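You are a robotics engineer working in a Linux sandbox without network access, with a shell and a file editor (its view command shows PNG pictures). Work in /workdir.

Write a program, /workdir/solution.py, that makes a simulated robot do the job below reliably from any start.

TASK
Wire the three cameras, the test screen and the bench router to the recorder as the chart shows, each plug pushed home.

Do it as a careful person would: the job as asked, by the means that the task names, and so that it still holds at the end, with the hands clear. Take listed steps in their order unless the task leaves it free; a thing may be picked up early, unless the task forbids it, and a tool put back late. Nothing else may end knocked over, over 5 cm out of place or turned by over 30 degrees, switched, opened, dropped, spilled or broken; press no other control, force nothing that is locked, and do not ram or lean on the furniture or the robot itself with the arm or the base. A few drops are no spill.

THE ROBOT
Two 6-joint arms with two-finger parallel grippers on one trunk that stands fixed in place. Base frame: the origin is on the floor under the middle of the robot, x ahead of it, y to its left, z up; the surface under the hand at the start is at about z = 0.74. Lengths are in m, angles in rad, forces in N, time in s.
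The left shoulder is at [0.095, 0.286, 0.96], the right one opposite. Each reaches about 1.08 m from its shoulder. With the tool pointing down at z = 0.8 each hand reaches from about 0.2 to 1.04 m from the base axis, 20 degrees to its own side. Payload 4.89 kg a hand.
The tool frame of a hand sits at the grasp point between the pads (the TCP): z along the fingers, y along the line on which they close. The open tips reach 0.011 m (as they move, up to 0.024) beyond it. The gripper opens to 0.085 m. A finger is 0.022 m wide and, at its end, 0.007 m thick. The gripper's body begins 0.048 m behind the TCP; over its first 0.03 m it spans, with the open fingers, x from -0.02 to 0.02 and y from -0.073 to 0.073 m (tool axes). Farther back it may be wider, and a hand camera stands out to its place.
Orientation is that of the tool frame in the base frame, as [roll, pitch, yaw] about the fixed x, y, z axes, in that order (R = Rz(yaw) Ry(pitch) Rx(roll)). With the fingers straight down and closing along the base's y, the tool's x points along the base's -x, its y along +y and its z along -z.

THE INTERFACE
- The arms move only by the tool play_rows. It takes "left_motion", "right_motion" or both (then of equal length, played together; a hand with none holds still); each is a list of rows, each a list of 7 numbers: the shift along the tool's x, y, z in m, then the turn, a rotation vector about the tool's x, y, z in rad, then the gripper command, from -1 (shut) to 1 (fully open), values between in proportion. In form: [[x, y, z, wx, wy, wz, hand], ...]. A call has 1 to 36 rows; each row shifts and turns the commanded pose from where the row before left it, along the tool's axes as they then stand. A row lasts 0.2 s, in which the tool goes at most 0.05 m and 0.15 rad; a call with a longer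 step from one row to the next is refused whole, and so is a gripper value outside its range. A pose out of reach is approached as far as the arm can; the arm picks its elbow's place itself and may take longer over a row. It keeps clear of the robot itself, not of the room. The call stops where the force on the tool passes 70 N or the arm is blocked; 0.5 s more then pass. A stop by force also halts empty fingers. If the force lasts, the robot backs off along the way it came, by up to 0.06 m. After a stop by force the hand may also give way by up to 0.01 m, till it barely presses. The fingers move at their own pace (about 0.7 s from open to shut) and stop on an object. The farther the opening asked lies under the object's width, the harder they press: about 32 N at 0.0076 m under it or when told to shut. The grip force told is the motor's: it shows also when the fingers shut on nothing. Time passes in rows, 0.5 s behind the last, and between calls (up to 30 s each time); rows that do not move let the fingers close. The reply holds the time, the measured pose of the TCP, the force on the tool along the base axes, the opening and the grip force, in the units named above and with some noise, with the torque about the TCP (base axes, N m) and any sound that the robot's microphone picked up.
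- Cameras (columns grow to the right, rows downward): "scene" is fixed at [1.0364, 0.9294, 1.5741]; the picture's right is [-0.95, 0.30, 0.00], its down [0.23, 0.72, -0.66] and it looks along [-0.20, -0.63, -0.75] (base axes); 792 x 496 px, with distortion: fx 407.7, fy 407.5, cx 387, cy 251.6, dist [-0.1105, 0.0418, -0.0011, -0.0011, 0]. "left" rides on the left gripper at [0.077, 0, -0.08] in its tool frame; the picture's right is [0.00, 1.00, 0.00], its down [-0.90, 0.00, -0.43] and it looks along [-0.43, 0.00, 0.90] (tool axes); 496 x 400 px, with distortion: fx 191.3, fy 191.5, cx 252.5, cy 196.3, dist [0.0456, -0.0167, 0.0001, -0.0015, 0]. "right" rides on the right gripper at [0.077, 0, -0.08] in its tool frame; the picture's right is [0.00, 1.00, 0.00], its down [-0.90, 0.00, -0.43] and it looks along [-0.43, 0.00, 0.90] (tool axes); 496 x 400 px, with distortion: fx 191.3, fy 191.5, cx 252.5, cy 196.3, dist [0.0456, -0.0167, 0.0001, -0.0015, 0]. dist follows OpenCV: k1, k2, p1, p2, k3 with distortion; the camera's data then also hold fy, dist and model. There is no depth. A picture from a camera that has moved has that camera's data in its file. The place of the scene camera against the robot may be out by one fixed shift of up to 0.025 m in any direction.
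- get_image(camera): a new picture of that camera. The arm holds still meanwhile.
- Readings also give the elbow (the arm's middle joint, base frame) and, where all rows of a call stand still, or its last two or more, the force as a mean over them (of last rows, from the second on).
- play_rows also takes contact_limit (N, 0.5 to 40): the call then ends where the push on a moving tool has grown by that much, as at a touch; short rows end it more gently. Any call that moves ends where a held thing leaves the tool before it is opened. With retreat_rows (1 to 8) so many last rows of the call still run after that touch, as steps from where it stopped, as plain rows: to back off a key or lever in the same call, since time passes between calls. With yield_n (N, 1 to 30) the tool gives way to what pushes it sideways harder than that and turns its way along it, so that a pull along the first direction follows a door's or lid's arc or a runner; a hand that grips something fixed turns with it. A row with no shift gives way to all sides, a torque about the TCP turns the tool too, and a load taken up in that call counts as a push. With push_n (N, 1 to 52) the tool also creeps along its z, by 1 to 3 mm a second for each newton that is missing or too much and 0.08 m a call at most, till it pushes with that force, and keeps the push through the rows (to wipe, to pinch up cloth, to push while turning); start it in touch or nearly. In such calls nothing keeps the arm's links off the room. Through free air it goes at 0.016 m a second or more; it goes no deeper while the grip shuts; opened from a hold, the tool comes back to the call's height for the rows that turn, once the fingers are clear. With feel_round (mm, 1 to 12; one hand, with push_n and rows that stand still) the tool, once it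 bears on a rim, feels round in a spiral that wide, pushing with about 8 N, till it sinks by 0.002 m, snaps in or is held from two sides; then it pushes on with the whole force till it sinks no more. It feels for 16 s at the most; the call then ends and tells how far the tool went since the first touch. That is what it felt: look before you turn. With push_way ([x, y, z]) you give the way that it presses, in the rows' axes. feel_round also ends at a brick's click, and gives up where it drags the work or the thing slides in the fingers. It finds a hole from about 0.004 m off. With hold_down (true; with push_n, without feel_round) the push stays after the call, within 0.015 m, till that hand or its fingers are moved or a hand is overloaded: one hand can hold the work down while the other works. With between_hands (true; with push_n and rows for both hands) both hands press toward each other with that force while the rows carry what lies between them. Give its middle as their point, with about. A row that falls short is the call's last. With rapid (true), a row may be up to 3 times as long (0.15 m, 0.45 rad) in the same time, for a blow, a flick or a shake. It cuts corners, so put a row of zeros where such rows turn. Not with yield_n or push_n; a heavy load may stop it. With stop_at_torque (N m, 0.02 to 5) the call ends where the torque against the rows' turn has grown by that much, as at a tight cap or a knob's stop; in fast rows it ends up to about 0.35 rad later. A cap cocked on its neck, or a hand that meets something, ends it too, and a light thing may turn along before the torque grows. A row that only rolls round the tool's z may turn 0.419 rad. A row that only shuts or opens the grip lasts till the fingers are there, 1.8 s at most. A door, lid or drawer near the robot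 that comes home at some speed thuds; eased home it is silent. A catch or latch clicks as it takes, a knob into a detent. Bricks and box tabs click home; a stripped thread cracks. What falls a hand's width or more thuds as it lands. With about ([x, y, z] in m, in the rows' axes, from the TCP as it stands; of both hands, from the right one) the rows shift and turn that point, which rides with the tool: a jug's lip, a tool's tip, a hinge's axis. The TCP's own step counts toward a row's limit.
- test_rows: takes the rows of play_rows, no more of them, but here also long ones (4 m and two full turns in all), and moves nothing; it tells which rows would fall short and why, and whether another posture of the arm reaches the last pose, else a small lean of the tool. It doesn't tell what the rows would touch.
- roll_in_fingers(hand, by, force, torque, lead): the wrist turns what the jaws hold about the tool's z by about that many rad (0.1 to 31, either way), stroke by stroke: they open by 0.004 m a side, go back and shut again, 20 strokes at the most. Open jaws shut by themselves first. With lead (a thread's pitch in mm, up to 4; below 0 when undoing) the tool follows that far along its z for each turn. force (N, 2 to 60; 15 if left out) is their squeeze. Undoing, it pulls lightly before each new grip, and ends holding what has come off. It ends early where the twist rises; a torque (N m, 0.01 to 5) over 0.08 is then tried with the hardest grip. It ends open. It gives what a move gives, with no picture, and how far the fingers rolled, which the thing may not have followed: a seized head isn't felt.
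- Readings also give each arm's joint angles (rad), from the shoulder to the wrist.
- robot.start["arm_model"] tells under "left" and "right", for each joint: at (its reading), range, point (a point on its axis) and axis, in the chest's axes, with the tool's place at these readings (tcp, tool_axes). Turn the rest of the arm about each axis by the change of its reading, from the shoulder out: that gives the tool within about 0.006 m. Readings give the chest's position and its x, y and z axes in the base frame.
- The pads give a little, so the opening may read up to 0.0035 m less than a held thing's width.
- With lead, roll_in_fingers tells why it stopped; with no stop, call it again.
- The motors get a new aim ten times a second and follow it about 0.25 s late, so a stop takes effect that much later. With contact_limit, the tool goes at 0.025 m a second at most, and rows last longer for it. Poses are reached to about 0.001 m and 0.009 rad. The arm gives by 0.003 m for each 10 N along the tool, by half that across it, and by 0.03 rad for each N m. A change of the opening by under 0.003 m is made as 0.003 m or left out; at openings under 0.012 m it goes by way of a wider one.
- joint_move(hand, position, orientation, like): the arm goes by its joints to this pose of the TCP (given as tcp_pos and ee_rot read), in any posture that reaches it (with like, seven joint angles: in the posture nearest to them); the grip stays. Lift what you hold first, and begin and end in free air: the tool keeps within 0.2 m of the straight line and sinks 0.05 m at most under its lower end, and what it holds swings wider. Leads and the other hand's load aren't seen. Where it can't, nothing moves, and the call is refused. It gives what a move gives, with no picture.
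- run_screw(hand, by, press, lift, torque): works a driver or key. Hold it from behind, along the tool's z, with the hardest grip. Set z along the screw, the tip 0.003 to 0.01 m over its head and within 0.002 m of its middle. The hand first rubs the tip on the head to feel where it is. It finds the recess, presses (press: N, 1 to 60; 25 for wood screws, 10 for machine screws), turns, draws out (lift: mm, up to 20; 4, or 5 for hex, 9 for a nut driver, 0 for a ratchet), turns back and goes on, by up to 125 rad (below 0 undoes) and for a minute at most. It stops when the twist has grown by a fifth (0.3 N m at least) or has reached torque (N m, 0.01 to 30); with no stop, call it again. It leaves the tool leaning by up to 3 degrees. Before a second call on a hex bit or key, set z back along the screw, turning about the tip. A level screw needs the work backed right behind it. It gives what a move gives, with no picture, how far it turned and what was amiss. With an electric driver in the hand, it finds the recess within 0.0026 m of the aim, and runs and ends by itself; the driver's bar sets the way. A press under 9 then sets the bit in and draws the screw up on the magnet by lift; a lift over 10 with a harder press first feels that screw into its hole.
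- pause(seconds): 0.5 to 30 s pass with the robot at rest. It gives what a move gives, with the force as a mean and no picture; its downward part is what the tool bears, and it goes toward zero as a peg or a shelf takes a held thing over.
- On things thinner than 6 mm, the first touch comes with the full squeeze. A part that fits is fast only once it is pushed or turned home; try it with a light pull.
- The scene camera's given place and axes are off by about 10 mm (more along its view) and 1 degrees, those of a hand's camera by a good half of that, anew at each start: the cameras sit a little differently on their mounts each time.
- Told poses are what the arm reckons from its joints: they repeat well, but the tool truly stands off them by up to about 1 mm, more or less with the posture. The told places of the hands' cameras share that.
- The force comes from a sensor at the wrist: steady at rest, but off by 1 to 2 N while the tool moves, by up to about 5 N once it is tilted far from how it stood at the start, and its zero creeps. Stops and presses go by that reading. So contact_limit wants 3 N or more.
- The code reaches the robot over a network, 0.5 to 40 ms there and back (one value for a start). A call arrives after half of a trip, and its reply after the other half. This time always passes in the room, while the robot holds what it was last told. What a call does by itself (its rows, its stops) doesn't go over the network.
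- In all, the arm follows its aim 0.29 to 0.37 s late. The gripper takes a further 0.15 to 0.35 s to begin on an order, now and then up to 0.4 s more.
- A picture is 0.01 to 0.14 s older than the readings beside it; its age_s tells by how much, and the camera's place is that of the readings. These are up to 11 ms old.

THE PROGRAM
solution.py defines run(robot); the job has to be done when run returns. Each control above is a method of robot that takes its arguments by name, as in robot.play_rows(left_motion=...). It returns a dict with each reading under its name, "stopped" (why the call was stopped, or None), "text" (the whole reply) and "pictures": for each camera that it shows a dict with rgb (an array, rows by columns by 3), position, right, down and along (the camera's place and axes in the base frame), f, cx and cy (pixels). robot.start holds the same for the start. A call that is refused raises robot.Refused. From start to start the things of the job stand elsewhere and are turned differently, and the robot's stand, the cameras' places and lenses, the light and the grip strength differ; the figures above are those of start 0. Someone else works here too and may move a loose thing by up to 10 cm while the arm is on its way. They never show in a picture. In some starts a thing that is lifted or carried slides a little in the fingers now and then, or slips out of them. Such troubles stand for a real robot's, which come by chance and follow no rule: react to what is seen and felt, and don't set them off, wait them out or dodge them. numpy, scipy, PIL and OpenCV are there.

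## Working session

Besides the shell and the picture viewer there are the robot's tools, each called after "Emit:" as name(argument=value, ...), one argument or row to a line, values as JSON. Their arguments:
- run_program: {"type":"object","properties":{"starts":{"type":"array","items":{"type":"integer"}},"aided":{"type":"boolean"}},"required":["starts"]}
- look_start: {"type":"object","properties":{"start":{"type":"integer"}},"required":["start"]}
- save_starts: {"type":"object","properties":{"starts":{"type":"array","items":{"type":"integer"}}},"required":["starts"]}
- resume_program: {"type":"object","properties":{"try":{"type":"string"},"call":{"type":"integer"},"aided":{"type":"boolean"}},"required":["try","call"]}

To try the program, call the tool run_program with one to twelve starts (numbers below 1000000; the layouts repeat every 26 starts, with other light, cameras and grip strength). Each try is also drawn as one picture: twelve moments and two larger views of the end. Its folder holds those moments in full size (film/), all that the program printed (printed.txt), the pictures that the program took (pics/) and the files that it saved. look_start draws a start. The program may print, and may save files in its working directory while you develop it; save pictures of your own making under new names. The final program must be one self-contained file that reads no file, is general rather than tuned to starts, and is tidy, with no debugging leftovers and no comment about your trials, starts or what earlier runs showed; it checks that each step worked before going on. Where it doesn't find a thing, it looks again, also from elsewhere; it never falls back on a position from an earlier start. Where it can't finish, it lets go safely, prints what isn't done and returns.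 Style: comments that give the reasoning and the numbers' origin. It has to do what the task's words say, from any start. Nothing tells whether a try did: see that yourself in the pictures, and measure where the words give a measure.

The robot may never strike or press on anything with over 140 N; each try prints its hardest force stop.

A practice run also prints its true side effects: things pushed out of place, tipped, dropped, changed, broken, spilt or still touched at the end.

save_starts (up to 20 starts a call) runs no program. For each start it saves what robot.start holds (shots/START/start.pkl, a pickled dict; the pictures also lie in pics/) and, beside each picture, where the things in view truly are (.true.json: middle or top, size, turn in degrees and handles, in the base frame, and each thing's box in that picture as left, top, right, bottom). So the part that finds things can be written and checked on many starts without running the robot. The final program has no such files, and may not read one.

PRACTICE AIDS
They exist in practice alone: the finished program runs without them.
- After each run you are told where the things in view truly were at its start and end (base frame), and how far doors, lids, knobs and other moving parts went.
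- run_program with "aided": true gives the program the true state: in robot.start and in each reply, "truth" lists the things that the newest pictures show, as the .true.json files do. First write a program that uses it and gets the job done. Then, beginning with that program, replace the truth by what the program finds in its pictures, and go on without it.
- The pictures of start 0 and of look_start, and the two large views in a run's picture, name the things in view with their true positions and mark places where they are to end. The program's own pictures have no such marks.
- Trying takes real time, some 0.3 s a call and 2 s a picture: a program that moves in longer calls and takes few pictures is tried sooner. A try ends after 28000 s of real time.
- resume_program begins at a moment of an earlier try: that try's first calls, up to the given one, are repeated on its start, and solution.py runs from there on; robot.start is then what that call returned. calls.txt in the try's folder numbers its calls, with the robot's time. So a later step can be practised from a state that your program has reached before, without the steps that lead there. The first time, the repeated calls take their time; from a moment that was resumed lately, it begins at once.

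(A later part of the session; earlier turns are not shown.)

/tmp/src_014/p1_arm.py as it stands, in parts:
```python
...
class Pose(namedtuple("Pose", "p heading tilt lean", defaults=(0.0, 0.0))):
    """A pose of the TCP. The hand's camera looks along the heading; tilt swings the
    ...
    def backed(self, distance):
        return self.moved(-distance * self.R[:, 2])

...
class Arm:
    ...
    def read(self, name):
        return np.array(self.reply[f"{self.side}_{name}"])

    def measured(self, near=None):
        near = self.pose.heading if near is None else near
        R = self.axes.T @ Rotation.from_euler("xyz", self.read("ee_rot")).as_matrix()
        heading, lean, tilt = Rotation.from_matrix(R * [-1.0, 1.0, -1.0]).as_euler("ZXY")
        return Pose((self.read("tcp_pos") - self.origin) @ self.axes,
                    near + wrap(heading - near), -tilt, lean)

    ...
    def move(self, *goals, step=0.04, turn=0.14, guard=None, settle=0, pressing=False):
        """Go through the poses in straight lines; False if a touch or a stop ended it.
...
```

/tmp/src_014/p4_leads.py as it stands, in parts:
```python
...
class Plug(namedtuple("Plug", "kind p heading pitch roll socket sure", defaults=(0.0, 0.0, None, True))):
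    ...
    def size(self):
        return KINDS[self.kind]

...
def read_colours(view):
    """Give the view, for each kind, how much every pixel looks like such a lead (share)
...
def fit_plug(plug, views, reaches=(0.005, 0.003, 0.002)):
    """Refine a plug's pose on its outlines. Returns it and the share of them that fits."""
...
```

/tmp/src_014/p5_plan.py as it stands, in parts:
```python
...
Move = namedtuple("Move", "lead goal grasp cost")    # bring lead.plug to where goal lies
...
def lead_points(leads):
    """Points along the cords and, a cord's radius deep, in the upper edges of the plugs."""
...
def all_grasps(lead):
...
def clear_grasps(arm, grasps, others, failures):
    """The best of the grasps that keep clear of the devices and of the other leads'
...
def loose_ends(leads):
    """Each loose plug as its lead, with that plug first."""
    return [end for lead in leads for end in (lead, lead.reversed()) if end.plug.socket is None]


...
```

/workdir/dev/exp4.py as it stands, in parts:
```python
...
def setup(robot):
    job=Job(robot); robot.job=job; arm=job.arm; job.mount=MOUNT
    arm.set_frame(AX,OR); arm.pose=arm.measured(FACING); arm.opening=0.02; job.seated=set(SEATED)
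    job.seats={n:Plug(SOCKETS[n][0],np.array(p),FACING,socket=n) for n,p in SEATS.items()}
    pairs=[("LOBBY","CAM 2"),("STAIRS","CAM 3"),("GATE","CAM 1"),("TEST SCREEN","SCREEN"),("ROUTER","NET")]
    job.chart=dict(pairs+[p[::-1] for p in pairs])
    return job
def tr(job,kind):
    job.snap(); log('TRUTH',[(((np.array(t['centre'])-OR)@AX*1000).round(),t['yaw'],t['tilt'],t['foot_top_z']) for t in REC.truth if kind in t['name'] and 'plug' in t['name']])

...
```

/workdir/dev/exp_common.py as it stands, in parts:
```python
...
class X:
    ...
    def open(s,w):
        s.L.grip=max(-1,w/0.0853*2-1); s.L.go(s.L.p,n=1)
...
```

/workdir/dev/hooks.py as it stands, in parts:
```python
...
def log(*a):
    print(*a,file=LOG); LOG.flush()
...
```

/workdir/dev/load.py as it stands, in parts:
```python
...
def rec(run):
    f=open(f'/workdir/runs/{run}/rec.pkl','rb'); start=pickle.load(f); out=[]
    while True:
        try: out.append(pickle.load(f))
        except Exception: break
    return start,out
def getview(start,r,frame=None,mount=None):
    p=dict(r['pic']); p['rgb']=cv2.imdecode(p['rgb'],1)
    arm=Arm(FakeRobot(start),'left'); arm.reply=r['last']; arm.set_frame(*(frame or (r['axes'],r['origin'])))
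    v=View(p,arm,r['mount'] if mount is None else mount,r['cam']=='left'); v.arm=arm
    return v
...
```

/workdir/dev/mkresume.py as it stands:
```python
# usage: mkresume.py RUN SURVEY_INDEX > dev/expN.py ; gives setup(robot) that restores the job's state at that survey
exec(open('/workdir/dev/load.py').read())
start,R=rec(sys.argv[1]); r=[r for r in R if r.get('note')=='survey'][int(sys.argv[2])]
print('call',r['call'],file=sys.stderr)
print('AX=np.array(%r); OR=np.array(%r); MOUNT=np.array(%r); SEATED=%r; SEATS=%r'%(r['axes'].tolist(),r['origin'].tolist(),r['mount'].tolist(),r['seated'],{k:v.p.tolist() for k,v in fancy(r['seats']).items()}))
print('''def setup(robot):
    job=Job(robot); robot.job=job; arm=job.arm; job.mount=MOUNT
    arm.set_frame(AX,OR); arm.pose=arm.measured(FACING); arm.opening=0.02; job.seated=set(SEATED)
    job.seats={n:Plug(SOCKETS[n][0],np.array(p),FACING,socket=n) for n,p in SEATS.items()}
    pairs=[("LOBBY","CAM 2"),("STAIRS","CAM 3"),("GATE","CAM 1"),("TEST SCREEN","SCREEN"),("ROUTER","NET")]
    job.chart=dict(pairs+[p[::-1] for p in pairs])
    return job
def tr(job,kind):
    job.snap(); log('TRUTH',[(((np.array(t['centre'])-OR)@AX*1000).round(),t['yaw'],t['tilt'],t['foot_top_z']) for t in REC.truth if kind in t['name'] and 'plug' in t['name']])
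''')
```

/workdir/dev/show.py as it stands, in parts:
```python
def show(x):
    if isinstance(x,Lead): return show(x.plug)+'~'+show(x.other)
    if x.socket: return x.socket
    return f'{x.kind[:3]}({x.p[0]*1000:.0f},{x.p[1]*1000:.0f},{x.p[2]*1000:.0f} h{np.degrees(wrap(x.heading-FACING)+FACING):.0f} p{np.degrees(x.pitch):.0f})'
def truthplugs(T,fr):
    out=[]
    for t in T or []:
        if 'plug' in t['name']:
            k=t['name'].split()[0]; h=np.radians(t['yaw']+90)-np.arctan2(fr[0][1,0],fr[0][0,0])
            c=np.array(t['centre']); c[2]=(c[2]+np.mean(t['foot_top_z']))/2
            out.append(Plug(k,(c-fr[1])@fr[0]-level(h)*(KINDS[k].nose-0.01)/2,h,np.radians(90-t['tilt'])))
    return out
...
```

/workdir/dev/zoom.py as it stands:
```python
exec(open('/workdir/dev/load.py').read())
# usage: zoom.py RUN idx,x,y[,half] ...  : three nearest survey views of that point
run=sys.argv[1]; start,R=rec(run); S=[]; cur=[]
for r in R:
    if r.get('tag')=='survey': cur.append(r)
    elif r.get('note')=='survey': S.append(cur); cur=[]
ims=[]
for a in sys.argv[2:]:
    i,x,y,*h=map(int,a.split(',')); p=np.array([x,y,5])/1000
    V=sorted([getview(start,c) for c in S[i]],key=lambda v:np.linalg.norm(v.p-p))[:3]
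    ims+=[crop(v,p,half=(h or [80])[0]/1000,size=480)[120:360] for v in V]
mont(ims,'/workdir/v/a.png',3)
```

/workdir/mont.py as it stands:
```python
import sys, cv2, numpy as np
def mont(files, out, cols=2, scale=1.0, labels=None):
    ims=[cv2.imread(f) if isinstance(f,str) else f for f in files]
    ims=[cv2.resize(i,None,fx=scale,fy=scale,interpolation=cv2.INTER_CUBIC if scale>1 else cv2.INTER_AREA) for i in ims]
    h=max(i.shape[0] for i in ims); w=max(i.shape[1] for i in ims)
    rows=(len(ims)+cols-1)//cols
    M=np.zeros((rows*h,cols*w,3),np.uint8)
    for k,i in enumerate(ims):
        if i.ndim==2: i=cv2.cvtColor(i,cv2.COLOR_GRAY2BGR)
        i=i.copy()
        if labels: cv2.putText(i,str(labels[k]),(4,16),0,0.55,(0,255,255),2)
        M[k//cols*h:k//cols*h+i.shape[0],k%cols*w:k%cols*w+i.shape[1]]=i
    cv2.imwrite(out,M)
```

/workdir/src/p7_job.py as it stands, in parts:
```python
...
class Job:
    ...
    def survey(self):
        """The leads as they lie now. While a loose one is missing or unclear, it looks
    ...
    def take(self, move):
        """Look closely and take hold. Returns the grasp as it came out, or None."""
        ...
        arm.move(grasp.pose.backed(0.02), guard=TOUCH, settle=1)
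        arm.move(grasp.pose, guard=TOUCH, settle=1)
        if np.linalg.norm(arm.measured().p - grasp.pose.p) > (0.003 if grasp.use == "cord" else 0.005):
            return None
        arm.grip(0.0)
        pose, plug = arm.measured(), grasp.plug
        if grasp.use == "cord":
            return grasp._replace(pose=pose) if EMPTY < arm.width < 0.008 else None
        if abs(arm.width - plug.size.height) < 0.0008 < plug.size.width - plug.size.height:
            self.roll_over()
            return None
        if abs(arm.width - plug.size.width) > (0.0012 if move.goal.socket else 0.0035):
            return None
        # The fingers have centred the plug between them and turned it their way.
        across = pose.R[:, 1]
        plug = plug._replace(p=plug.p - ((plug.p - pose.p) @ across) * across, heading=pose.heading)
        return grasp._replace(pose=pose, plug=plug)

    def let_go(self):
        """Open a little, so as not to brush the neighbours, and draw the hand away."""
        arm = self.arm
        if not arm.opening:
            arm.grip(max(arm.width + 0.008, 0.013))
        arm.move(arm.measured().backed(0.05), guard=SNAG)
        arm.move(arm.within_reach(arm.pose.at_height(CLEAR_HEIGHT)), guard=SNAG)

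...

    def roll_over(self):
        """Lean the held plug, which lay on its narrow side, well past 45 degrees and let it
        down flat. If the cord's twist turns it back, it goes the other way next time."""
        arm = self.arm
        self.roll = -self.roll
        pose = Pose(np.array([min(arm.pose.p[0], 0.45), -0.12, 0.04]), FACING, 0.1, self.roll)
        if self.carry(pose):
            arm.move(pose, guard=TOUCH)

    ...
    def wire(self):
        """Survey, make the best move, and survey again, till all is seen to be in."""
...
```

Emit:
resume_program(
  try="014_start22",
  call=444,
  aided=true,
)

```text
start 22: the program ran to its end; ended at 1559 s after 446 calls; force stops 0; side effects: none; picture: runs/015_start22/film.png
truly, at the start (base frame, m): yellow video lead middle [0.866, 0.405, 0.743]; yellow video plug middle [1.027, 0.523, 0.746], turned -54.0 degrees; yellow video plug middle [0.704, 0.287, 0.746], turned 126.0 degrees; yellow video lead middle [0.924, 0.501, 0.743]; yellow video plug middle [1.071, 0.636, 0.746], turned -47.0 degrees; yellow video plug middle [0.777, 0.366, 0.746], turned 133.0 degrees; yellow video lead middle [0.754, 0.234, 0.743]; yellow video plug middle [0.894, 0.377, 0.746], turned -44.0 degrees; yellow video plug middle [0.614, 0.091, 0.746], turned 136.0 degrees; black screen lead middle [0.588, 0.111, 0.743]; black screen plug middle [0.733, 0.247, 0.746], turned -47.0 degrees; black screen plug middle [0.443, -0.026, 0.746], turned 133.0 degrees; blue network lead middle [0.522, 0.183, 0.743]; blue network plug middle [0.666, 0.325, 0.746], turned -46.0 degrees; blue network plug middle [0.377, 0.042, 0.746], turned 134.0 degrees; caddy leaflet middle [0.864, -0.234, 0.873], turned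 45.0 degrees
truly, at the end (base frame, m): yellow video lead middle [0.897, 0.396, 0.776]; yellow video plug middle [1.05, 0.47, 0.78], turned -135.0 degrees; yellow video plug middle [0.823, 0.244, 0.78], turned -136.0 degrees; yellow video lead middle [0.847, 0.414, 0.759]; yellow video plug middle [0.937, 0.357, 0.78], turned -135.0 degrees; yellow video plug middle [0.882, 0.303, 0.78], turned -135.0 degrees; yellow video lead middle [0.857, 0.415, 0.76]; yellow video plug middle [0.993, 0.414, 0.78], turned -135.0 degrees; yellow video plug middle [0.853, 0.273, 0.78], turned -135.0 degrees; black screen lead middle [0.665, 0.227, 0.76]; black screen plug middle [0.785, 0.206, 0.78], turned -135.0 degrees; black screen plug middle [0.671, 0.092, 0.78], turned -135.0 degrees; blue network lead middle [0.611, 0.157, 0.762]; blue network plug middle [0.75, 0.167, 0.78], turned -135.0 degrees; blue network plug middle [0.589, 0.006, 0.781], turned -135.0 degrees; sample lamp middle [1.368, 0.527, 0.888], turned -135.0 degrees
```

```bash
cd /workdir && ls -d runs/015*; grep -E "MOVE|seen|FAILED|TRUTH|heard|stopped|shove|Trace|Error|needed|way" runs/015*/log.txt | cut -c1-260
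```

```text
runs/015_start22
  seen 10+27 8 6+27 10 11 
TRUTH [(array([188., -12.,  40.]), -135.0, 91, [0.773, 0.787]), (array([ 461., -193.,    6.]), 143.0, 90, [0.74, 0.753])]
MOVE exp blu(460,-194,7 h8 p3) push
TRUTH [(array([188., -12.,  40.]), -135.0, 91, [0.773, 0.787]), (array([ 421., -107.,    9.]), -158.0, 90, [0.74, 0.759])]
  seen 8 9+28 7+28 10 12 
TRUTH [(array([188., -12.,  40.]), -135.0, 91, [0.773, 0.787]), (array([ 421., -107.,    9.]), -158.0, 90, [0.74, 0.759])]
MOVE exp blu(421,-109,7 h66 p-2) push
TRUTH [(array([188., -12.,  40.]), -135.0, 91, [0.773, 0.787]), (array([ 421., -107.,    9.]), -159.0, 90, [0.74, 0.759])]
  seen 9+23 8 7+23 11 11 
MOVE 0 blu(422,-109,8 h65 p-1) -> ROUTER 0.0 push [65. 25.  0.] 0.0
  FAILED
  seen 9+9 8 7+9 11 11 
MOVE 1 yel(-252,-182,7 h175 p0) -> LOBBY 0.09 push [175.  32.   0.] 0.09
      128 988  p [-238.   -31.1   60.3] F [  2.1 -14.   -0.6] w 12.9 39.3 ['heard: snap']
  seen 9 9 8 10 12 
MOVE 2 blu(423,-110,7 h65 p-2) -> ROUTER 1.5 push [65. 25.  0.] 1.5
  FAILED
  seen 9 8 8 11 11 
MOVE 3 blu(424,-110,7 h64 p-2) -> blu(504,-113,6 h0 p0) 1.14 shift [64.  5.  0.] 0.06
  FAILED
  seen 9 9 8 11 11 
MOVE 4 blu(425,-109,8 h61 p-2) -> blu(505,-113,6 h0 p0) 2.15 cord [57.  5.  0.] 1.07
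      211 1147 {'contact_limit': 4.0} p [ 408.  -140.9   25. ] F [ 0.1 -0.1  0. ] w 14.4 0.0 ["stopped in row 2 (left hand): the force on the tool changed by as much as was asked; the commanded pose now lies on the row's line, as far along as the tool got"]
too many moves were needed
TRUTH [(array([188., -12.,  40.]), -135.0, 90, [0.773, 0.787]), (array([ 504., -113.,    8.]), 146.0, 85, [0.739, 0.756])]
  seen 9 9 8 11 9 
MOVE 0 LOBBY -> yel(-267,-110,6 h144 p0) 0.0 push [90. 32.  0.] 0.22
      243 1212  p [-236.5  -58.    60.1] F [ 0.1 -1.3 -0.8] w 13.3 40.1 ['heard: pop']
  seen 9 8 8 10 9 
MOVE 1 STAIRS -> yel(-187,-110,6 h144 p0) 0.0 push [90. 25.  0.] 0.15
      273 1270  p [-157.8  -55.9   59.2] F [-0.1 -0.9 -1.1] w 13.3 39.7 ['heard: pop']
  seen 9 8 6 11 9 
MOVE 2 blu(505,-113,8 h13 p7) -> ROUTER 0.0 push [13. 25.  0.] 0.0
      318 1351  p [416.9 -25.9  60.2] F [ -0.3 -16.1  -0.7] w 14.8 39.3 ['heard: snap']
  seen 11 7 6 10 9 
MOVE 3 yel(-254,-117,7 h141 p1) -> STAIRS 3.08 push [141.  25.   0.] 0.0
      362 1424  p [-157.9  -29.1   60.3] F [  1.2 -14.4  -0.7] w 12.9 39.8 ['heard: snap']
  seen 10+18 8+18 6 10 9 
MOVE 4 yel(-186,-112,7 h143 p1) -> LOBBY -1.7 push [143.  32.   0.] 0.62
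      406 1494  p [-238.   -29.7   60.3] F [  2.2 -11.2  -1.2] w 12.9 39.6 ['heard: snap']
  seen 11 9+18 8+18 10 9 
```

```bash
cd /workdir && grep -E -A4 "close .* blu" runs/015*/log.txt | cut -c1-130 | grep -v "limit': 4"; python dev/zoom.py 015_start22 1,421,-107,50 6,504,-113,50
```

```text
  close 0.9 blu(461,-193,6 h7 p-0) error [ 1.3 -0.  -0.1 -0.8 -0.   0.   2.4]
      25 795  p [ 448.7 -194.8   27.5] F [ 0.   0.  -0.1] w 14.8 39.7 
      26 803 {'contact_limit': 7.0} p [ 449.  -118.7   88.4] F [ 2.1 -1.2  0. ] w 15.2 39.3 
--
  close 0.68 blu(421,-108,7 h64 p-3) error [ 1.6  0.3 -2.2 -3.1 -2.8  0.  -0.3]
      57 860  p [ 416.4 -119.2   28.3] F [ 0.4 -1.3 -0.7] w 19.5 39.7 
      59 862  p [ 416.4 -119.1   28.3] F [ 0.1 -0.8 -0.4] w 28.1 0.0 
--
  close 0.69 blu(422,-110,10 h65 p1) error [ 2.3 -1.6  0.5 -1.2  1.1  0.   1.2]
      86 914  p [ 417.5 -121.1   30.4] F [ 0.  -1.7 -0.2] w 19.1 39.8 
  FAILED
--
  close 0.7 blu(423,-109,8 h63 p-3) error [ 1.4  0.1 -1.7 -3.2 -3.   0.   0.8]
      158 1042  p [ 417.9 -119.6   28.2] F [-0.2 -0.8  0. ] w 19.1 40.1 
  FAILED
--
  close 0.69 blu(424,-109,7 h63 p-2) error [ 2.   0.7 -2.6 -2.5 -1.8  0.  -0. ]
      185 1095  p [ 420.4 -115.3   26.1] F [-0.1 -0.5  0.4] w 18.7 39.8 
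  FAILED
--
  close 0.87 blu(504,-113,7 h9 p1) error [ 1.7 -0.3 -1.1 -1.8  0.9  5.   2.3]
      302 1330  p [ 493.2 -116.    27.6] F [-0.1 -0.6 -0.1] w 15.2 40.0 
      303 1337 {'contact_limit': 7.0} p [417.1 -65.8  87.5] F [ 0.1 -1.2 -1. ] w 15.2 39.7 
```

View /workdir/v/a.png

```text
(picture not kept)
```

```bash
cd /workdir && cat src/p4_leads.py
```

```text
# -------------------------------------------------------------------- finding the leads

class Plug(namedtuple("Plug", "kind p heading pitch roll socket sure", defaults=(0.0, 0.0, None, True))):
    """A plug by the middle of its body; pitch is positive with the nose down. It is not
    sure if it was only inferred from where its cord ends."""

    @property
    def size(self):
        return KINDS[self.kind]

    @property
    def half(self):
        return np.array(self.size[:3]) / 2

    @property
    def R(self):
        return turned("ZYX", self.heading, self.pitch, self.roll)

    def along(self, x):
        return self.p + np.multiply.outer(x, self.R[:, 0])

    @property
    def tail(self):
        return self.along(-self.half[0] - SLEEVE)

    @property
    def tip(self):
        return self.along(self.half[0] + self.size.nose)

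    def gap(self, points):
        """Distance from each point to the body, negative inside it."""
        return box_gap(abs((points - self.p) @ self.R) - self.half)


class Lead(namedtuple("Lead", "plug other cord doubt margin", defaults=(0.0, np.inf))):
    """Two plugs and the line of the cord from the first to the second. doubt tells how
    badly that fits the pictures, margin how much worse any other pairing would fit."""

    def reversed(self):
        return self._replace(plug=self.other, other=self.plug, cord=self.cord[::-1])


def read_colours(view):
    """Give the view, for each kind, how much every pixel looks like such a lead (share)
    and whether that tells anything (telling): black shows only against the bare table."""
    rows, cols = view.grey.shape
    u, v = np.meshgrid(np.arange(0, cols, 4) + 1.5, np.arange(0, rows, 4) + 1.5)
    spots = view.on_plane(np.stack([u, v], -1), 0.0)
    x, y = spots[..., 0], spots[..., 1]
    room = np.minimum.reduce([y - TABLE_FRONT, 0.1 - y, TABLE_RIGHT - x, x + 0.7])
    for height in (0.0, 0.03, 0.06):
        room = np.minimum(room, device_gap(spots + (view.p - spots) * height / view.p[2]))
    bare = (cv2.resize(room, (cols, rows)) > 0.004) & (view.clear > 0)
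    if bare.sum() > 2000:
        view.balance(np.median(view.rgb[bare], 0))
    r, g, b = np.moveaxis(blur(view.colour, 0.6), 2, 0)
    yellow = ramp((np.minimum(r, 1.2 * g) - b) / (r + 0.2), 0.10, 0.40)
    blue = ramp((b - r) / (b + 0.2), 0.10, 0.33)
    # Black is what is much darker than the table, whose own brightness is what is left
    # when dark things are wiped out. A blurred cord is paler, but too thin for a shadow.
    light = np.maximum(np.maximum(r, g), b)
    near, wide = (cv2.morphologyEx(light, cv2.MORPH_CLOSE, shape) for shape in (disc(9), np.ones((45, 45))))
    shade = cv2.resize(0.55 + 0.65 * ramp(device_gap(spots), 0, 0.05), (cols, rows))
    black = np.maximum(ramp(light / np.clip(wide, 0.3, shade), 0.8, 0.35), ramp(light / np.maximum(near, 0.3), 0.88, 0.6))
    black *= 1 - np.maximum(yellow, blue)
    view.share = {"yellow": yellow, "blue": blue, "black": black.astype(np.float32)}
    view.telling = {"yellow": view.clear, "blue": view.clear, "black": bare.astype(np.float32)}
    return view


def colour_along(view, kind, points):
    """How much of the kind's colour the view shows at those of the points that it sees."""
    pixels = view.pixels(points)
    clear = sample(view.clear, pixels)
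    return clear @ sample(cv2.dilate(view.share[kind], disc(3)), pixels) / max(clear.sum(), 1)


class Space:
    """The space over the strip in 2 mm cells. A cell is filled with a colour as far as
    all the views that see it show that colour there."""
    CELL = 0.002
    CORNER = np.array([-0.56, -0.274, 0.0])
    SHAPE = (600, 144, 42)

    def __init__(self, views):
        nx, ny, nz = self.SHAPE
        self.filled = {kind: np.zeros(self.SHAPE, np.float32) for kind in KINDS}
        self.seen = {kind: np.zeros(self.SHAPE, np.uint8) for kind in KINDS}
        # The projection is smooth: work it out for every sixth cell and interpolate.
        xs, ys = ((np.arange(-1, n // 6 + 1) * 6 + 2.5) * self.CELL for n in (nx, ny))
        layers = []
        for view in views:
            shares = np.dstack([view.share[kind] for kind in KINDS])
            # A lead of another colour in the way is no sign that the cell is empty.
            hidden = np.clip(shares.sum(2, keepdims=True) - shares, 0, 1)
            unlike = (1 - shares) * (1 - 0.4 * hidden) * view.clear[..., None]
            layers.append((view, unlike, np.dstack([view.telling[kind] for kind in KINDS] + [view.clear])))
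        for k in range(nz):
            grid = plane_grid(self.CORNER + k * self.CELL * UP, level(0), INWARD, xs, ys)
            doubt, weight = np.zeros((ny, nx, 3), np.float32), np.zeros((ny, nx, 4), np.float32)
            for view, unlike, telling in layers:
                sharp = ramp(np.linalg.norm(grid - view.p, axis=-1), 0.48, 0.36)
                coarse = np.dstack([np.clip(view.pixels(grid), -999, 1999), sharp]).astype(np.float32)
                fine = cv2.resize(coarse, None, fx=6, fy=6)[6:-6, 6:-6]
                pixels, sharp = np.ascontiguousarray(fine[..., :2]), fine[..., 2:]
                weight += cv2.remap(telling, pixels, None, cv2.INTER_LINEAR) * sharp
                doubt += cv2.remap(unlike, pixels, None, cv2.INTER_LINEAR) ** 2 * sharp
            for n, kind in enumerate(KINDS):
                seen = (weight[..., n] > 0.3) * (1 + (weight[..., 3] > 1.3))
                filled = 1 - np.sqrt(doubt[..., n] / np.maximum(weight[..., n], 0.3))
                self.filled[kind][:, :, k], self.seen[kind][:, :, k] = (filled * (seen > 0)).clip(0).T, seen.T

    def at(self, grid, points, order=1):
        return ndimage.map_coordinates(grid, np.moveaxis((points - self.CORNER) / self.CELL, -1, 0), order=order)

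    def occupancy(self, seat):
        """How clearly a cord stands out from a socket, 0 to 1."""
        offsets = np.array(list(itertools.product((-0.004, -0.008, -0.012), *[np.linspace(-0.003, 0.003, 5)] * 2)))
        return self.at(self.filled[seat.kind], seat.tail + offsets @ seat.R.T).reshape(3, -1).max(1).mean()


def outline(plug, view):
    """Points round the plug's body as the view sees it, in the plug's axes, with their
    pixels and outward directions: the hull of the corners, widened by the rounding."""
    rounding = plug.size.rounding
    corners = np.array(list(itertools.product((-1, 1), repeat=3))) * (plug.half - rounding)
    R = plug.R
    eye = (view.p - plug.p) @ R
    hull = cv2.convexHull(view.pixels(plug.p + corners @ R.T).astype(np.float32), returnPoints=False).ravel()
    points, normals = [], []
    for a, b in zip(corners[hull], corners[np.roll(hull, 1)]):
        normal = unit(np.cross(b - a, a - eye))
        normal *= np.sign(normal @ a)
        line = np.linspace(a, b, int(np.linalg.norm(b - a) / 0.002) + 2) + rounding * normal
        points.append(line)
        normals.append(np.tile(normal, (len(line), 1)))
    points, normals = np.vstack(points), np.vstack(normals)
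    # Leave out where the sleeve, of the same colour, crosses the outline.
    sleeve = np.outer(-plug.half[0] - np.linspace(0.002, 0.016, 6), [1, 0, 0])
    apart = np.linalg.norm(np.cross(unit(points - eye)[:, None], sleeve - eye), axis=-1).min(1)
    points, normals = points[apart > 0.0048], normals[apart > 0.0048]
    pixels = view.pixels(plug.p + points @ R.T)
    return points, pixels, unit(view.pixels(plug.p + (points + 0.001 * normals) @ R.T) - pixels)


def find_edges(plug, view, reach):
    """Where the plug's colour ends along each outward direction, within reach (m), and
    at how many places that could have been seen."""
    points, pixels, outward = outline(plug, view)
    scale = view.K[0, 0] / max((plug.p - view.p) @ view.R[:, 2], 0.03)
    steps = np.arange(-int(2 * reach * scale) - 2, int(2 * reach * scale) + 3) / 2

    def profile(image, offsets):
        return sample(image, pixels[:, None] + outward[:, None] * offsets[..., None])

    tint, share = blur(view.tint[plug.kind], 0.6), view.share[plug.kind]
    drop = profile(tint, steps - 0.7) - profile(tint, steps + 0.7)
    # Of the places where it drops fastest, take the one with the least colour beyond.
    score = (drop * (drop == ndimage.maximum_filter1d(drop, 3))
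             * profile(share, steps - 1.5) * (1.3 - profile(share, steps + 2.5)))
    best = np.argmax(score[:, 1:-1], 1) + 1
    a, b, c = (drop[np.arange(len(best)), best + k] for k in (-1, 0, 1))
    offset = (steps[best] + np.clip(summit(a, b, c), -1, 1) / 2)[:, None]
    tells = profile(view.telling[plug.kind], offset + [-1.5, 2]).min(1) > 0.5
    good = tells & (b > 0.05) & (b >= np.maximum(a, c)) & (profile(share, offset - 1.5)[:, 0] > 0.3)
    return points[good], (pixels + outward * offset)[good], outward[good], tells.sum()


def fit_plug(plug, views, reaches=(0.005, 0.003, 0.002)):
    """Refine a plug's pose on its outlines. Returns it and the share of them that fits."""
    views = [view for view in views if np.linalg.norm(view.p - plug.p) < 0.42
             and sample(view.clear, view.pixels(plug.p[None]))[0] > 0.5]
    for reach in reaches:
        edges = [(view, *find_edges(plug, view, reach)) for view in views]
        if sum(len(edge[1]) for edge in edges) < 15:
            return plug, 0.0
        start = np.r_[plug.p, plug[2:5]]

        def misfit(q):
            R = turned("ZYX", *q[3:])
            off = np.concatenate([((view.pixels(q[:3] + points @ R.T) - found) * outward).sum(1)
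                                  for view, points, found, outward, _ in edges])
            # Stray edges count little. Where the views say little the plug lies level
            # on the table, and it is never in it.
            raised = q[2] - plug.half[2] - 0.012 * abs(q[4])
            return np.r_[np.arctan(off), (q - start)[:3] / 0.01, q[4] / 0.08, q[5] / 0.05,
                         np.arctan(raised / 0.001), min(raised, 0) / 0.0003]

        result = least_squares(misfit, start, x_scale=[0.001] * 3 + [0.05] * 3, max_nfev=12)
        plug = Plug(plug.kind, result.x[:3], *result.x[3:], plug.socket)
    return plug, (abs(result.fun[:-7]) < 0.8).sum() / max(sum(edge[-1] for edge in edges), 1)


def fullness(space, kind, centres, heading):
    """How far the colour fills a level plug's body at each centre, and the space round it."""
    half = KINDS[kind].width / 2
    core = itertools.product(np.linspace(-0.011, 0.011, 5), (0.003 - half, half - 0.003), (-0.003, 0.003))
    shell = [*itertools.product((-0.01, 0, 0.01), (-half - 0.004, half + 0.004), [0.002]),
             *itertools.product((-0.019, 0.019), (0.001 - half, half - 0.001), [0.002])]
    return [space.at(space.filled[kind], centres[:, None] + np.array(list(points)) @ turned("Z", heading).T).mean(1)
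            for points in (core, shell)]


def find_plugs(space, views, kind, seated):
    """Loose plugs of a kind as (quality, plug): lumps of the colour thicker than a cord."""
    solid = (space.filled[kind] > 0.55) & (space.seen[kind] == 2)
    labels, _ = ndimage.label(ndimage.uniform_filter(solid.astype(np.float32), 5) > 0.8)
    headings = np.arange(0, np.pi, np.pi / 18)
    found = []
    for k, box in enumerate(ndimage.find_objects(labels)):
        cells = (np.argwhere(labels[box] == k + 1) + [s.start for s in box]) * space.CELL + space.CORNER
        cells = cells[(device_gap(cells) > 0.005) & (cells[:, 2] > 0.005)]
        for plug in seated:
            cells = cells[plug.gap(cells) > 0.005]
        for _ in range(3):                       # plugs that touch make one lump
            if len(cells) < 8:
                break
            some = cells[::len(cells) // 400 + 1]
            core, shell = np.moveaxis([fullness(space, kind, some, heading) for heading in headings], 1, 0)
            h, c = np.unravel_index(np.argmax(core - 0.5 * shell - 3 * some[:, 2]), core.shape)
            rough = Plug(kind, some[c], headings[h])
            plug, quality = fit_plug(rough, views)
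            quality *= fullness(space, kind, plug.p[None], plug.heading)[0][0]
            if quality > 0.3 and device_gap(plug.p) > plug.half[1] - 0.002:
                found.append((quality, plug))
            cells = cells[np.minimum(plug.gap(cells), rough.gap(cells)) > 0.002]
    plugs = []
    for quality, plug in sorted(found, key=lambda item: -item[0]):
        spine = plug.along(np.linspace(-0.01, 0.01, 5))
        if all(other.gap(spine).min() > 0.002 for other in seated + [other for _, other in plugs]):
            plugs.append((quality, plug))
    return plugs


def either_way(space, plug):
    """The plug with its sleeve behind; both ways round if colour shows at both its ends."""
    sleeve = np.array(list(itertools.product((0.018, 0.021, 0.023), (-0.002, 0, 0.002), (0, 0.002))))
    ways = plug, Plug(plug.kind, plug.p, plug.heading + np.pi, -plug.pitch, -plug.roll)
    shown = [space.at(space.filled[plug.kind], way.p + sleeve * [-1, 1, 1] @ way.R.T).mean() for way in ways]
    return [(way, max(shown) - value) for way, value in zip(ways, shown) if value > max(shown) - 0.25]


CORD_STEP = 0.005


def trace(space, plug, others):
    """Follow a plug's cord by a beam search for the smooth line, as long as a cord, that
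    keeps to the colour. Returns (cost, points) for each of the other plugs at which it
    can end, and under None for the best line that ends anywhere."""
    filled, seen = space.filled[plug.kind], space.seen[plug.kind]
    bends = np.array(list(itertools.product((-0.4, -0.2, -0.08, 0, 0.08, 0.2, 0.4), (-0.25, -0.1, 0, 0.1, 0.25))))
    points, angles, cost = plug.tail[None], np.array([[plug.heading + np.pi, plug.pitch]]), np.zeros(1)
    history, ends = [(points, np.zeros(1, int))], {}
    steps = round(CORD_LENGTH / CORD_STEP)

    def path(index):
        line = []
        for layer, parents in reversed(history):
            line.append(layer[index])
            index = parents[index]
        return np.array(line[::-1])

    for n in range(1, steps + 7):
        parents = np.repeat(np.arange(len(cost)), len(bends))
        angles = (angles[:, None] + bends).reshape(-1, 2)
        points = points[parents]
        steepest = np.arcsin(np.clip((CORD_RADIUS - points[:, 2]) / CORD_STEP, -0.95, 0.95))
        angles[:, 1] = np.clip(angles[:, 1], steepest, 1.25)           # the table bears it
        heading, climb = angles.T
        way = np.c_[np.cos(heading) * np.cos(climb), np.sin(heading) * np.cos(climb), np.sin(climb)]
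        points = points + CORD_STEP * way
        unlike = np.where(space.at(seen, points, 0) > 0, 1 - space.at(filled, points), 0.55)
        cost = (cost[:, None] + 7 * (bends ** 2).sum(1)).ravel() + 2 * unlike ** 2 + 2 * points[:, 2]
        order = np.argsort(cost)[:12000]
        cell = np.c_[points[order] / 0.002, heading[order] / 0.15, climb[order] / 0.25]
        _, first = np.unique(np.round(cell).astype(np.int64) @ (1000 ** np.arange(5)), return_index=True)
        order = order[np.sort(first)]
        # Keep only so many in each 12 mm block, lest one cord crowd out a crossing one.
        block = np.floor(points[order] / 0.012).astype(np.int64) @ (1000 ** np.arange(3))
        by_block = np.argsort(block, kind="stable")
        rank = np.arange(len(block)) - np.searchsorted(block[by_block], block[by_block])
        keep = order[np.sort(by_block[rank < 40])][:500]
        points, angles, cost, way = points[keep], angles[keep], cost[keep], way[keep]
        history.append((points, parents[keep]))
        for key, other in others.items() if n > steps - 8 else ():
            axis, gap = other.R[:, 0], other.tail - points
            beyond = np.clip(gap @ axis, -CORD_STEP, CORD_STEP)
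            miss = np.linalg.norm(gap - np.outer(beyond, axis), axis=1)
            total = (cost * steps / n + (miss / 0.003) ** 2 + 8 * (1 - way @ axis)
                     + ((n * CORD_STEP + beyond - CORD_LENGTH) / 0.005) ** 2)
            best = total.argmin()
            if miss[best] < 0.012 and total[best] < ends.get(key, [np.inf])[0]:
                ends[key] = total[best], path(best)
        if n == steps:
            ends[None] = cost[0], path(0)
    return ends


def possible_leads(space, views, kind, seated):
    """Every way to join two plugs of a kind by a cord, by the numbers of those plugs."""
    ends = [(k, plug, 0.0) for k, plug in enumerate(seated)]
    loose = find_plugs(space, views, kind, seated)[:2 * KINDS[kind].leads - len(seated) + 2]
    for k, (quality, plug) in enumerate(loose, len(seated)):
        ends += [(k, way, 15 * (1 - quality + lack)) for way, lack in either_way(space, plug)]
    traces = [trace(space, plug, {j: other for j, (m, other, _) in enumerate(ends) if m != k})
              for k, plug, _ in ends]
    found = []
    for (k, plug, doubt), traced in zip(ends, traces):
        cost, cord = traced[None]                # a plug must be at its end, though none showed
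        way = unit(cord[-1] - cord[-3])
        hidden = Plug(kind, cord[-1] + 0.025 * way + 0.003 * UP, np.arctan2(way[1], way[0]), sure=False)
        found.append(({k}, Lead(plug, hidden, cord, cost + doubt + 30 + 60 * ramp(cord[-1, 2], 0.02, 0.04))))
        for j, (m, other, lack) in enumerate(ends):
            if j in traced:
                found.append(({k, m}, Lead(plug, other, traced[j][1], traced[j][0] + doubt + lack)))
            elif m > k:                          # lost on the way: half a cord from each end
                halves = cord[:len(cord) // 2], traces[j][None][1][len(cord) // 2::-1]
                apart = np.linalg.norm(halves[0][-1] - halves[1][0])
                found.append(({k, m}, Lead(plug, other, np.vstack(halves), 70 + apart / CORD_STEP + doubt + lack)))
    return {frozenset(key): lead for key, lead in sorted(found, key=lambda item: -item[1].doubt)}


def find_leads(space, views, kind, seated):
    """The leads of a kind, given its seated plugs: of all the possible ones, the set that
    best accounts for the colour seen. Where none makes up the number, one lead fewer."""
    options = possible_leads(space, views, kind, seated)
    cells = np.argwhere((space.filled[kind] > 0.75) & (space.seen[kind] == 2)) * space.CELL + space.CORNER
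    cells = cells[device_gap(cells) > 0.012]
    covers = {key: (cKDTree(lead.cord).query(cells)[0] < 0.007) | (lead.plug.gap(cells) < 0.005)
              | (lead.other.gap(cells) < 0.005) for key, lead in options.items()}
    for count in range(KINDS[kind].leads, 0, -1):
        totals = {}
        for choice in itertools.combinations(options, count):
            used = frozenset().union(*choice)
            plugs = [plug for key in choice for plug in options[key][:2]]
            if (len(used) == sum(map(len, choice)) and used >= set(range(len(seated)))
                    and all(a.gap(b.p) > 0.002 for a, b in itertools.permutations(plugs, 2) if not b.sure)):
                # A 5 mm step of cord fills some 15 cells.
                left_over = (~np.any([covers[key] for key in choice], 0)).sum() / 15
                totals[choice] = left_over + sum(options[key].doubt for key in choice)
        if totals:
            best = min(totals, key=totals.get)
            rivals = [[total for choice, total in totals.items()
                       if any(len(other) == 2 and len(other & key) == 1 for other in choice)] for key in best]
            return [options[key]._replace(margin=min(others, default=np.inf) - totals[best])
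                    for key, others in zip(best, rivals)]
    return []
```

```bash
cd /workdir && sed -i 's|q\[4\] / 0.08, q\[5\] / 0.05,|q[4] / 0.08, (q - start)[5] / 0.05,|' src/p4_leads.py && cat > dev/t_roll.py <<'EOF'
exec(open('/workdir/dev/load.py').read())
start,R=rec('015_start22')
C=[r for r in R if r.get('tag')=='close']
for a,b in zip(C,C[1:]):
    if b['call']-a['call']!=3: continue
    V=[read_colours(getview(start,x)) for x in (a,b)]
    T=truthplugs(b['truth'],(b['axes'],b['origin'])); t=min(T,key=lambda p:np.linalg.norm(p.p-V[1].arm.measured().backed(-0.08).p))
    p=fit_plug(t,V)[0]
    print(a['call'],show(t),[(round(q,2),round(np.degrees(f.roll))) for f,q in (fit_plug(p._replace(roll=r),V) for r in (-0.75,0,0.75,1.57))])
EOF
python dev/t_roll.py
```

```text
19 blu(459,-193,7 h8 p0) [(np.float64(0.6), -44), (np.float64(0.91), 4), (np.float64(0.61), 37), (np.float64(0.88), 90)]
51 blu(420,-109,10 h67 p0) [(np.float64(0.91), -56), (np.float64(0.67), -1), (np.float64(0.94), 28), (np.float64(0.69), 78)]
80 blu(420,-109,10 h66 p0) [(np.float64(0.95), -58), (np.float64(0.69), 2), (np.float64(0.95), 27), (np.float64(0.64), 86)]
107 yel(-254,-182,7 h173 p0) [(np.float64(0.69), -35), (np.float64(0.93), 0), (np.float64(0.65), 49), (np.float64(0.93), 90)]
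152 blu(422,-109,9 h66 p0) [(np.float64(0.94), -59), (np.float64(0.68), 2), (np.float64(0.94), 28), (np.float64(0.6), 86)]
179 blu(422,-109,10 h65 p0) [(np.float64(0.93), -56), (np.float64(0.69), 0), (np.float64(0.96), 29), (np.float64(0.67), 82)]
206 blu(423,-109,9 h62 p0) [(np.float64(0.92), -57), (np.float64(0.8), 7), (np.float64(0.94), 28), (np.float64(0.72), 88)]
236 yel(-239,-15,40 h90 p-1) [(np.float64(0.95), -42), (np.float64(0.97), -1), (np.float64(0.92), 42), (np.float64(0.97), 89)]
266 yel(-159,-15,40 h90 p-1) [(np.float64(0.86), -43), (np.float64(0.96), 0), (np.float64(0.85), 42), (np.float64(0.96), 90)]
296 blu(502,-113,8 h11 p5) [(np.float64(0.64), -40), (np.float64(0.86), 5), (np.float64(0.65), 43), (np.float64(0.92), 86)]
341 yel(-255,-117,7 h139 p0) [(np.float64(0.69), -35), (np.float64(0.77), 0), (np.float64(0.59), 47), (np.float64(0.77), 90)]
385 yel(-188,-112,7 h142 p1) [(np.float64(0.77), -33), (np.float64(0.8), -5), (np.float64(0.66), 49), (np.float64(0.81), 85)]
```

```bash
cd /workdir && sed -i 's|q\[4\] / 0.08, (q - start)\[5\] / 0.05,|q[4] / 0.08, q[5] / 0.05,|' src/p4_leads.py && python - <<'EOF'
p='src/p7_job.py'; s=open(p).read()
old=s[s.index("        if abs(arm.width - plug.size.height) < 0.0008"):s.index("        # The fingers have centred")]
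new='''        if not plug.size.height - 0.002 < arm.width < np.hypot(plug.size.width, plug.size.height):
            return None
        if move.goal.socket and not plug.socket and abs(arm.width - plug.size.width) > 0.0012:
            self.roll_over(on_side=arm.width < plug.size.width)
            return None
'''
s=s.replace(old,new)
old=s[s.index("    def roll_over"):s.index("        pose = Pose(np.array([min(arm.pose.p[0], 0.45)")]
new='''    def roll_over(self, on_side):
        """Put down the held plug, which lay on an edge or on its narrow side, rolled on by a
        radian. On its side, it was rolled the wrong way or its cord has twisted it back."""
        arm = self.arm
        self.roll *= -1 if on_side else 1
'''
s=s.replace(old,new)
open(p,'w').write(s)
EOF
python dev/mkresume.py 014_start22 9 > dev/exp4.py; cat >> dev/exp4.py <<'EOF'
def _run(robot):
    job=setup(robot); arm=job.arm
    orig=job.roll_over; job.roll_over=lambda on_side: orig(False)
    for k in range(6):
        leads=job.survey()
        end=[e for e in loose_ends(leads) if e.plug.kind=='blue'][0]
        g=clear_grasps(arm,all_grasps(end),lead_points([l for l in leads if l.plug.kind!='blue']),[])[0]
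        log('MOVE exp',show(end.plug),g.use)
        got=job.take(Move(end,job.seats['ROUTER'],g,0)); log('WIDTH',arm.width)
        if got and k>1:
            job.let_go(); break
        if got: orig(False)
        job.let_go(); tr(job,'blue')
    global MOST_MOVES
    MOST_MOVES=8; job.roll_over=orig
    try: job.wire()
    except GiveUp as e: log(e)
    tr(job,'blue')
EOF
./build.sh dev/exp4.py
```

```text
1691 solution.pycall 444
```

Emit:
resume_program(
  try="014_start22",
  call=444,
  aided=true,
)

```text
start 22: the program ran to its end; ended at 1141 s after 212 calls; force stops 0; side effects: none; picture: runs/016_start22/film.png
truly, at the start (base frame, m): yellow video lead middle [0.866, 0.405, 0.743]; yellow video plug middle [1.027, 0.523, 0.746], turned -54.0 degrees; yellow video plug middle [0.704, 0.287, 0.746], turned 126.0 degrees; yellow video lead middle [0.924, 0.501, 0.743]; yellow video plug middle [1.071, 0.636, 0.746], turned -47.0 degrees; yellow video plug middle [0.777, 0.366, 0.746], turned 133.0 degrees; yellow video lead middle [0.754, 0.234, 0.743]; yellow video plug middle [0.894, 0.377, 0.746], turned -44.0 degrees; yellow video plug middle [0.614, 0.091, 0.746], turned 136.0 degrees; black screen lead middle [0.588, 0.111, 0.743]; black screen plug middle [0.733, 0.247, 0.746], turned -47.0 degrees; black screen plug middle [0.443, -0.026, 0.746], turned 133.0 degrees; blue network lead middle [0.522, 0.183, 0.743]; blue network plug middle [0.666, 0.325, 0.746], turned -46.0 degrees; blue network plug middle [0.377, 0.042, 0.746], turned 134.0 degrees; caddy leaflet middle [0.864, -0.234, 0.873], turned 45.0 degrees
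truly, at the end (base frame, m): yellow video lead middle [0.851, 0.394, 0.759]; yellow video plug middle [0.993, 0.414, 0.78], turned -135.0 degrees; yellow video plug middle [0.823, 0.243, 0.78], turned -135.0 degrees; yellow video lead middle [0.848, 0.415, 0.76]; yellow video plug middle [0.937, 0.357, 0.78], turned -135.0 degrees; yellow video plug middle [0.882, 0.303, 0.78], turned -135.0 degrees; yellow video lead middle [0.898, 0.428, 0.767]; yellow video plug middle [1.05, 0.47, 0.78], turned -135.0 degrees; yellow video plug middle [0.853, 0.273, 0.78], turned -136.0 degrees; black screen lead middle [0.665, 0.227, 0.76]; black screen plug middle [0.785, 0.206, 0.78], turned -135.0 degrees; black screen plug middle [0.672, 0.092, 0.78], turned -135.0 degrees; blue network lead middle [0.61, 0.156, 0.762]; blue network plug middle [0.75, 0.167, 0.78], turned -135.0 degrees; blue network plug middle [0.589, 0.006, 0.781], turned -135.0 degrees; sample lamp middle [1.368, 0.527, 0.888], turned -135.0 degrees
```

```bash
cd /workdir && grep -E "MOVE|WIDTH|FAILED|TRUTH|heard|stopped|shove|Trace|Error|needed|way" runs/016*/log.txt | cut -c1-200
```

```text
MOVE exp blu(460,-193,7 h6 p1) push
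WIDTH 0.0152
TRUTH [(array([188., -12.,  40.]), -135.0, 91, [0.773, 0.787]), (array([ 421., -105.,    9.]), -159.0, 90, [0.74, 0.759])]
MOVE exp blu(422,-107,8 h65 p-1) push
WIDTH 0.0191
TRUTH [(array([188., -12.,  40.]), -135.0, 91, [0.773, 0.787]), (array([ 394., -106.,   10.]), -149.0, 90, [0.74, 0.759])]
MOVE exp blu(395,-108,8 h75 p-1) push
WIDTH 0.0156
MOVE 0 blu(399,-109,8 h74 p1) -> ROUTER 0.0 push [74. 25.  0.] 0.0
      123 999 {'push_n': 14, 'feel_round': 4} p [416.4 -28.6  66.3] F [ 0.4 -2.8  0. ] w 14.8 39.8 ['the left tool went since the first touch: [0.008, -0.0073, 0.0049]', 'stopped in row 5 (left hand):
      127 1002  p [416.5 -25.9  66.3] F [  0.4 -17.3   0.4] w 14.8 39.2 ['heard: snap']
MOVE 1 yel(-252,-182,7 h176 p0) -> LOBBY 0.09 push [176.  32.   0.] 0.09
      171 1076  p [-238.3  -30.7   61.2] F [  3.4 -13.9  -0.2] w 12.9 40.0 ['heard: snap']
TRUTH [(array([188., -12.,  40.]), -135.0, 90, [0.773, 0.787]), (array([415., -12.,  41.]), -135.0, 88, [0.773, 0.788])]
```

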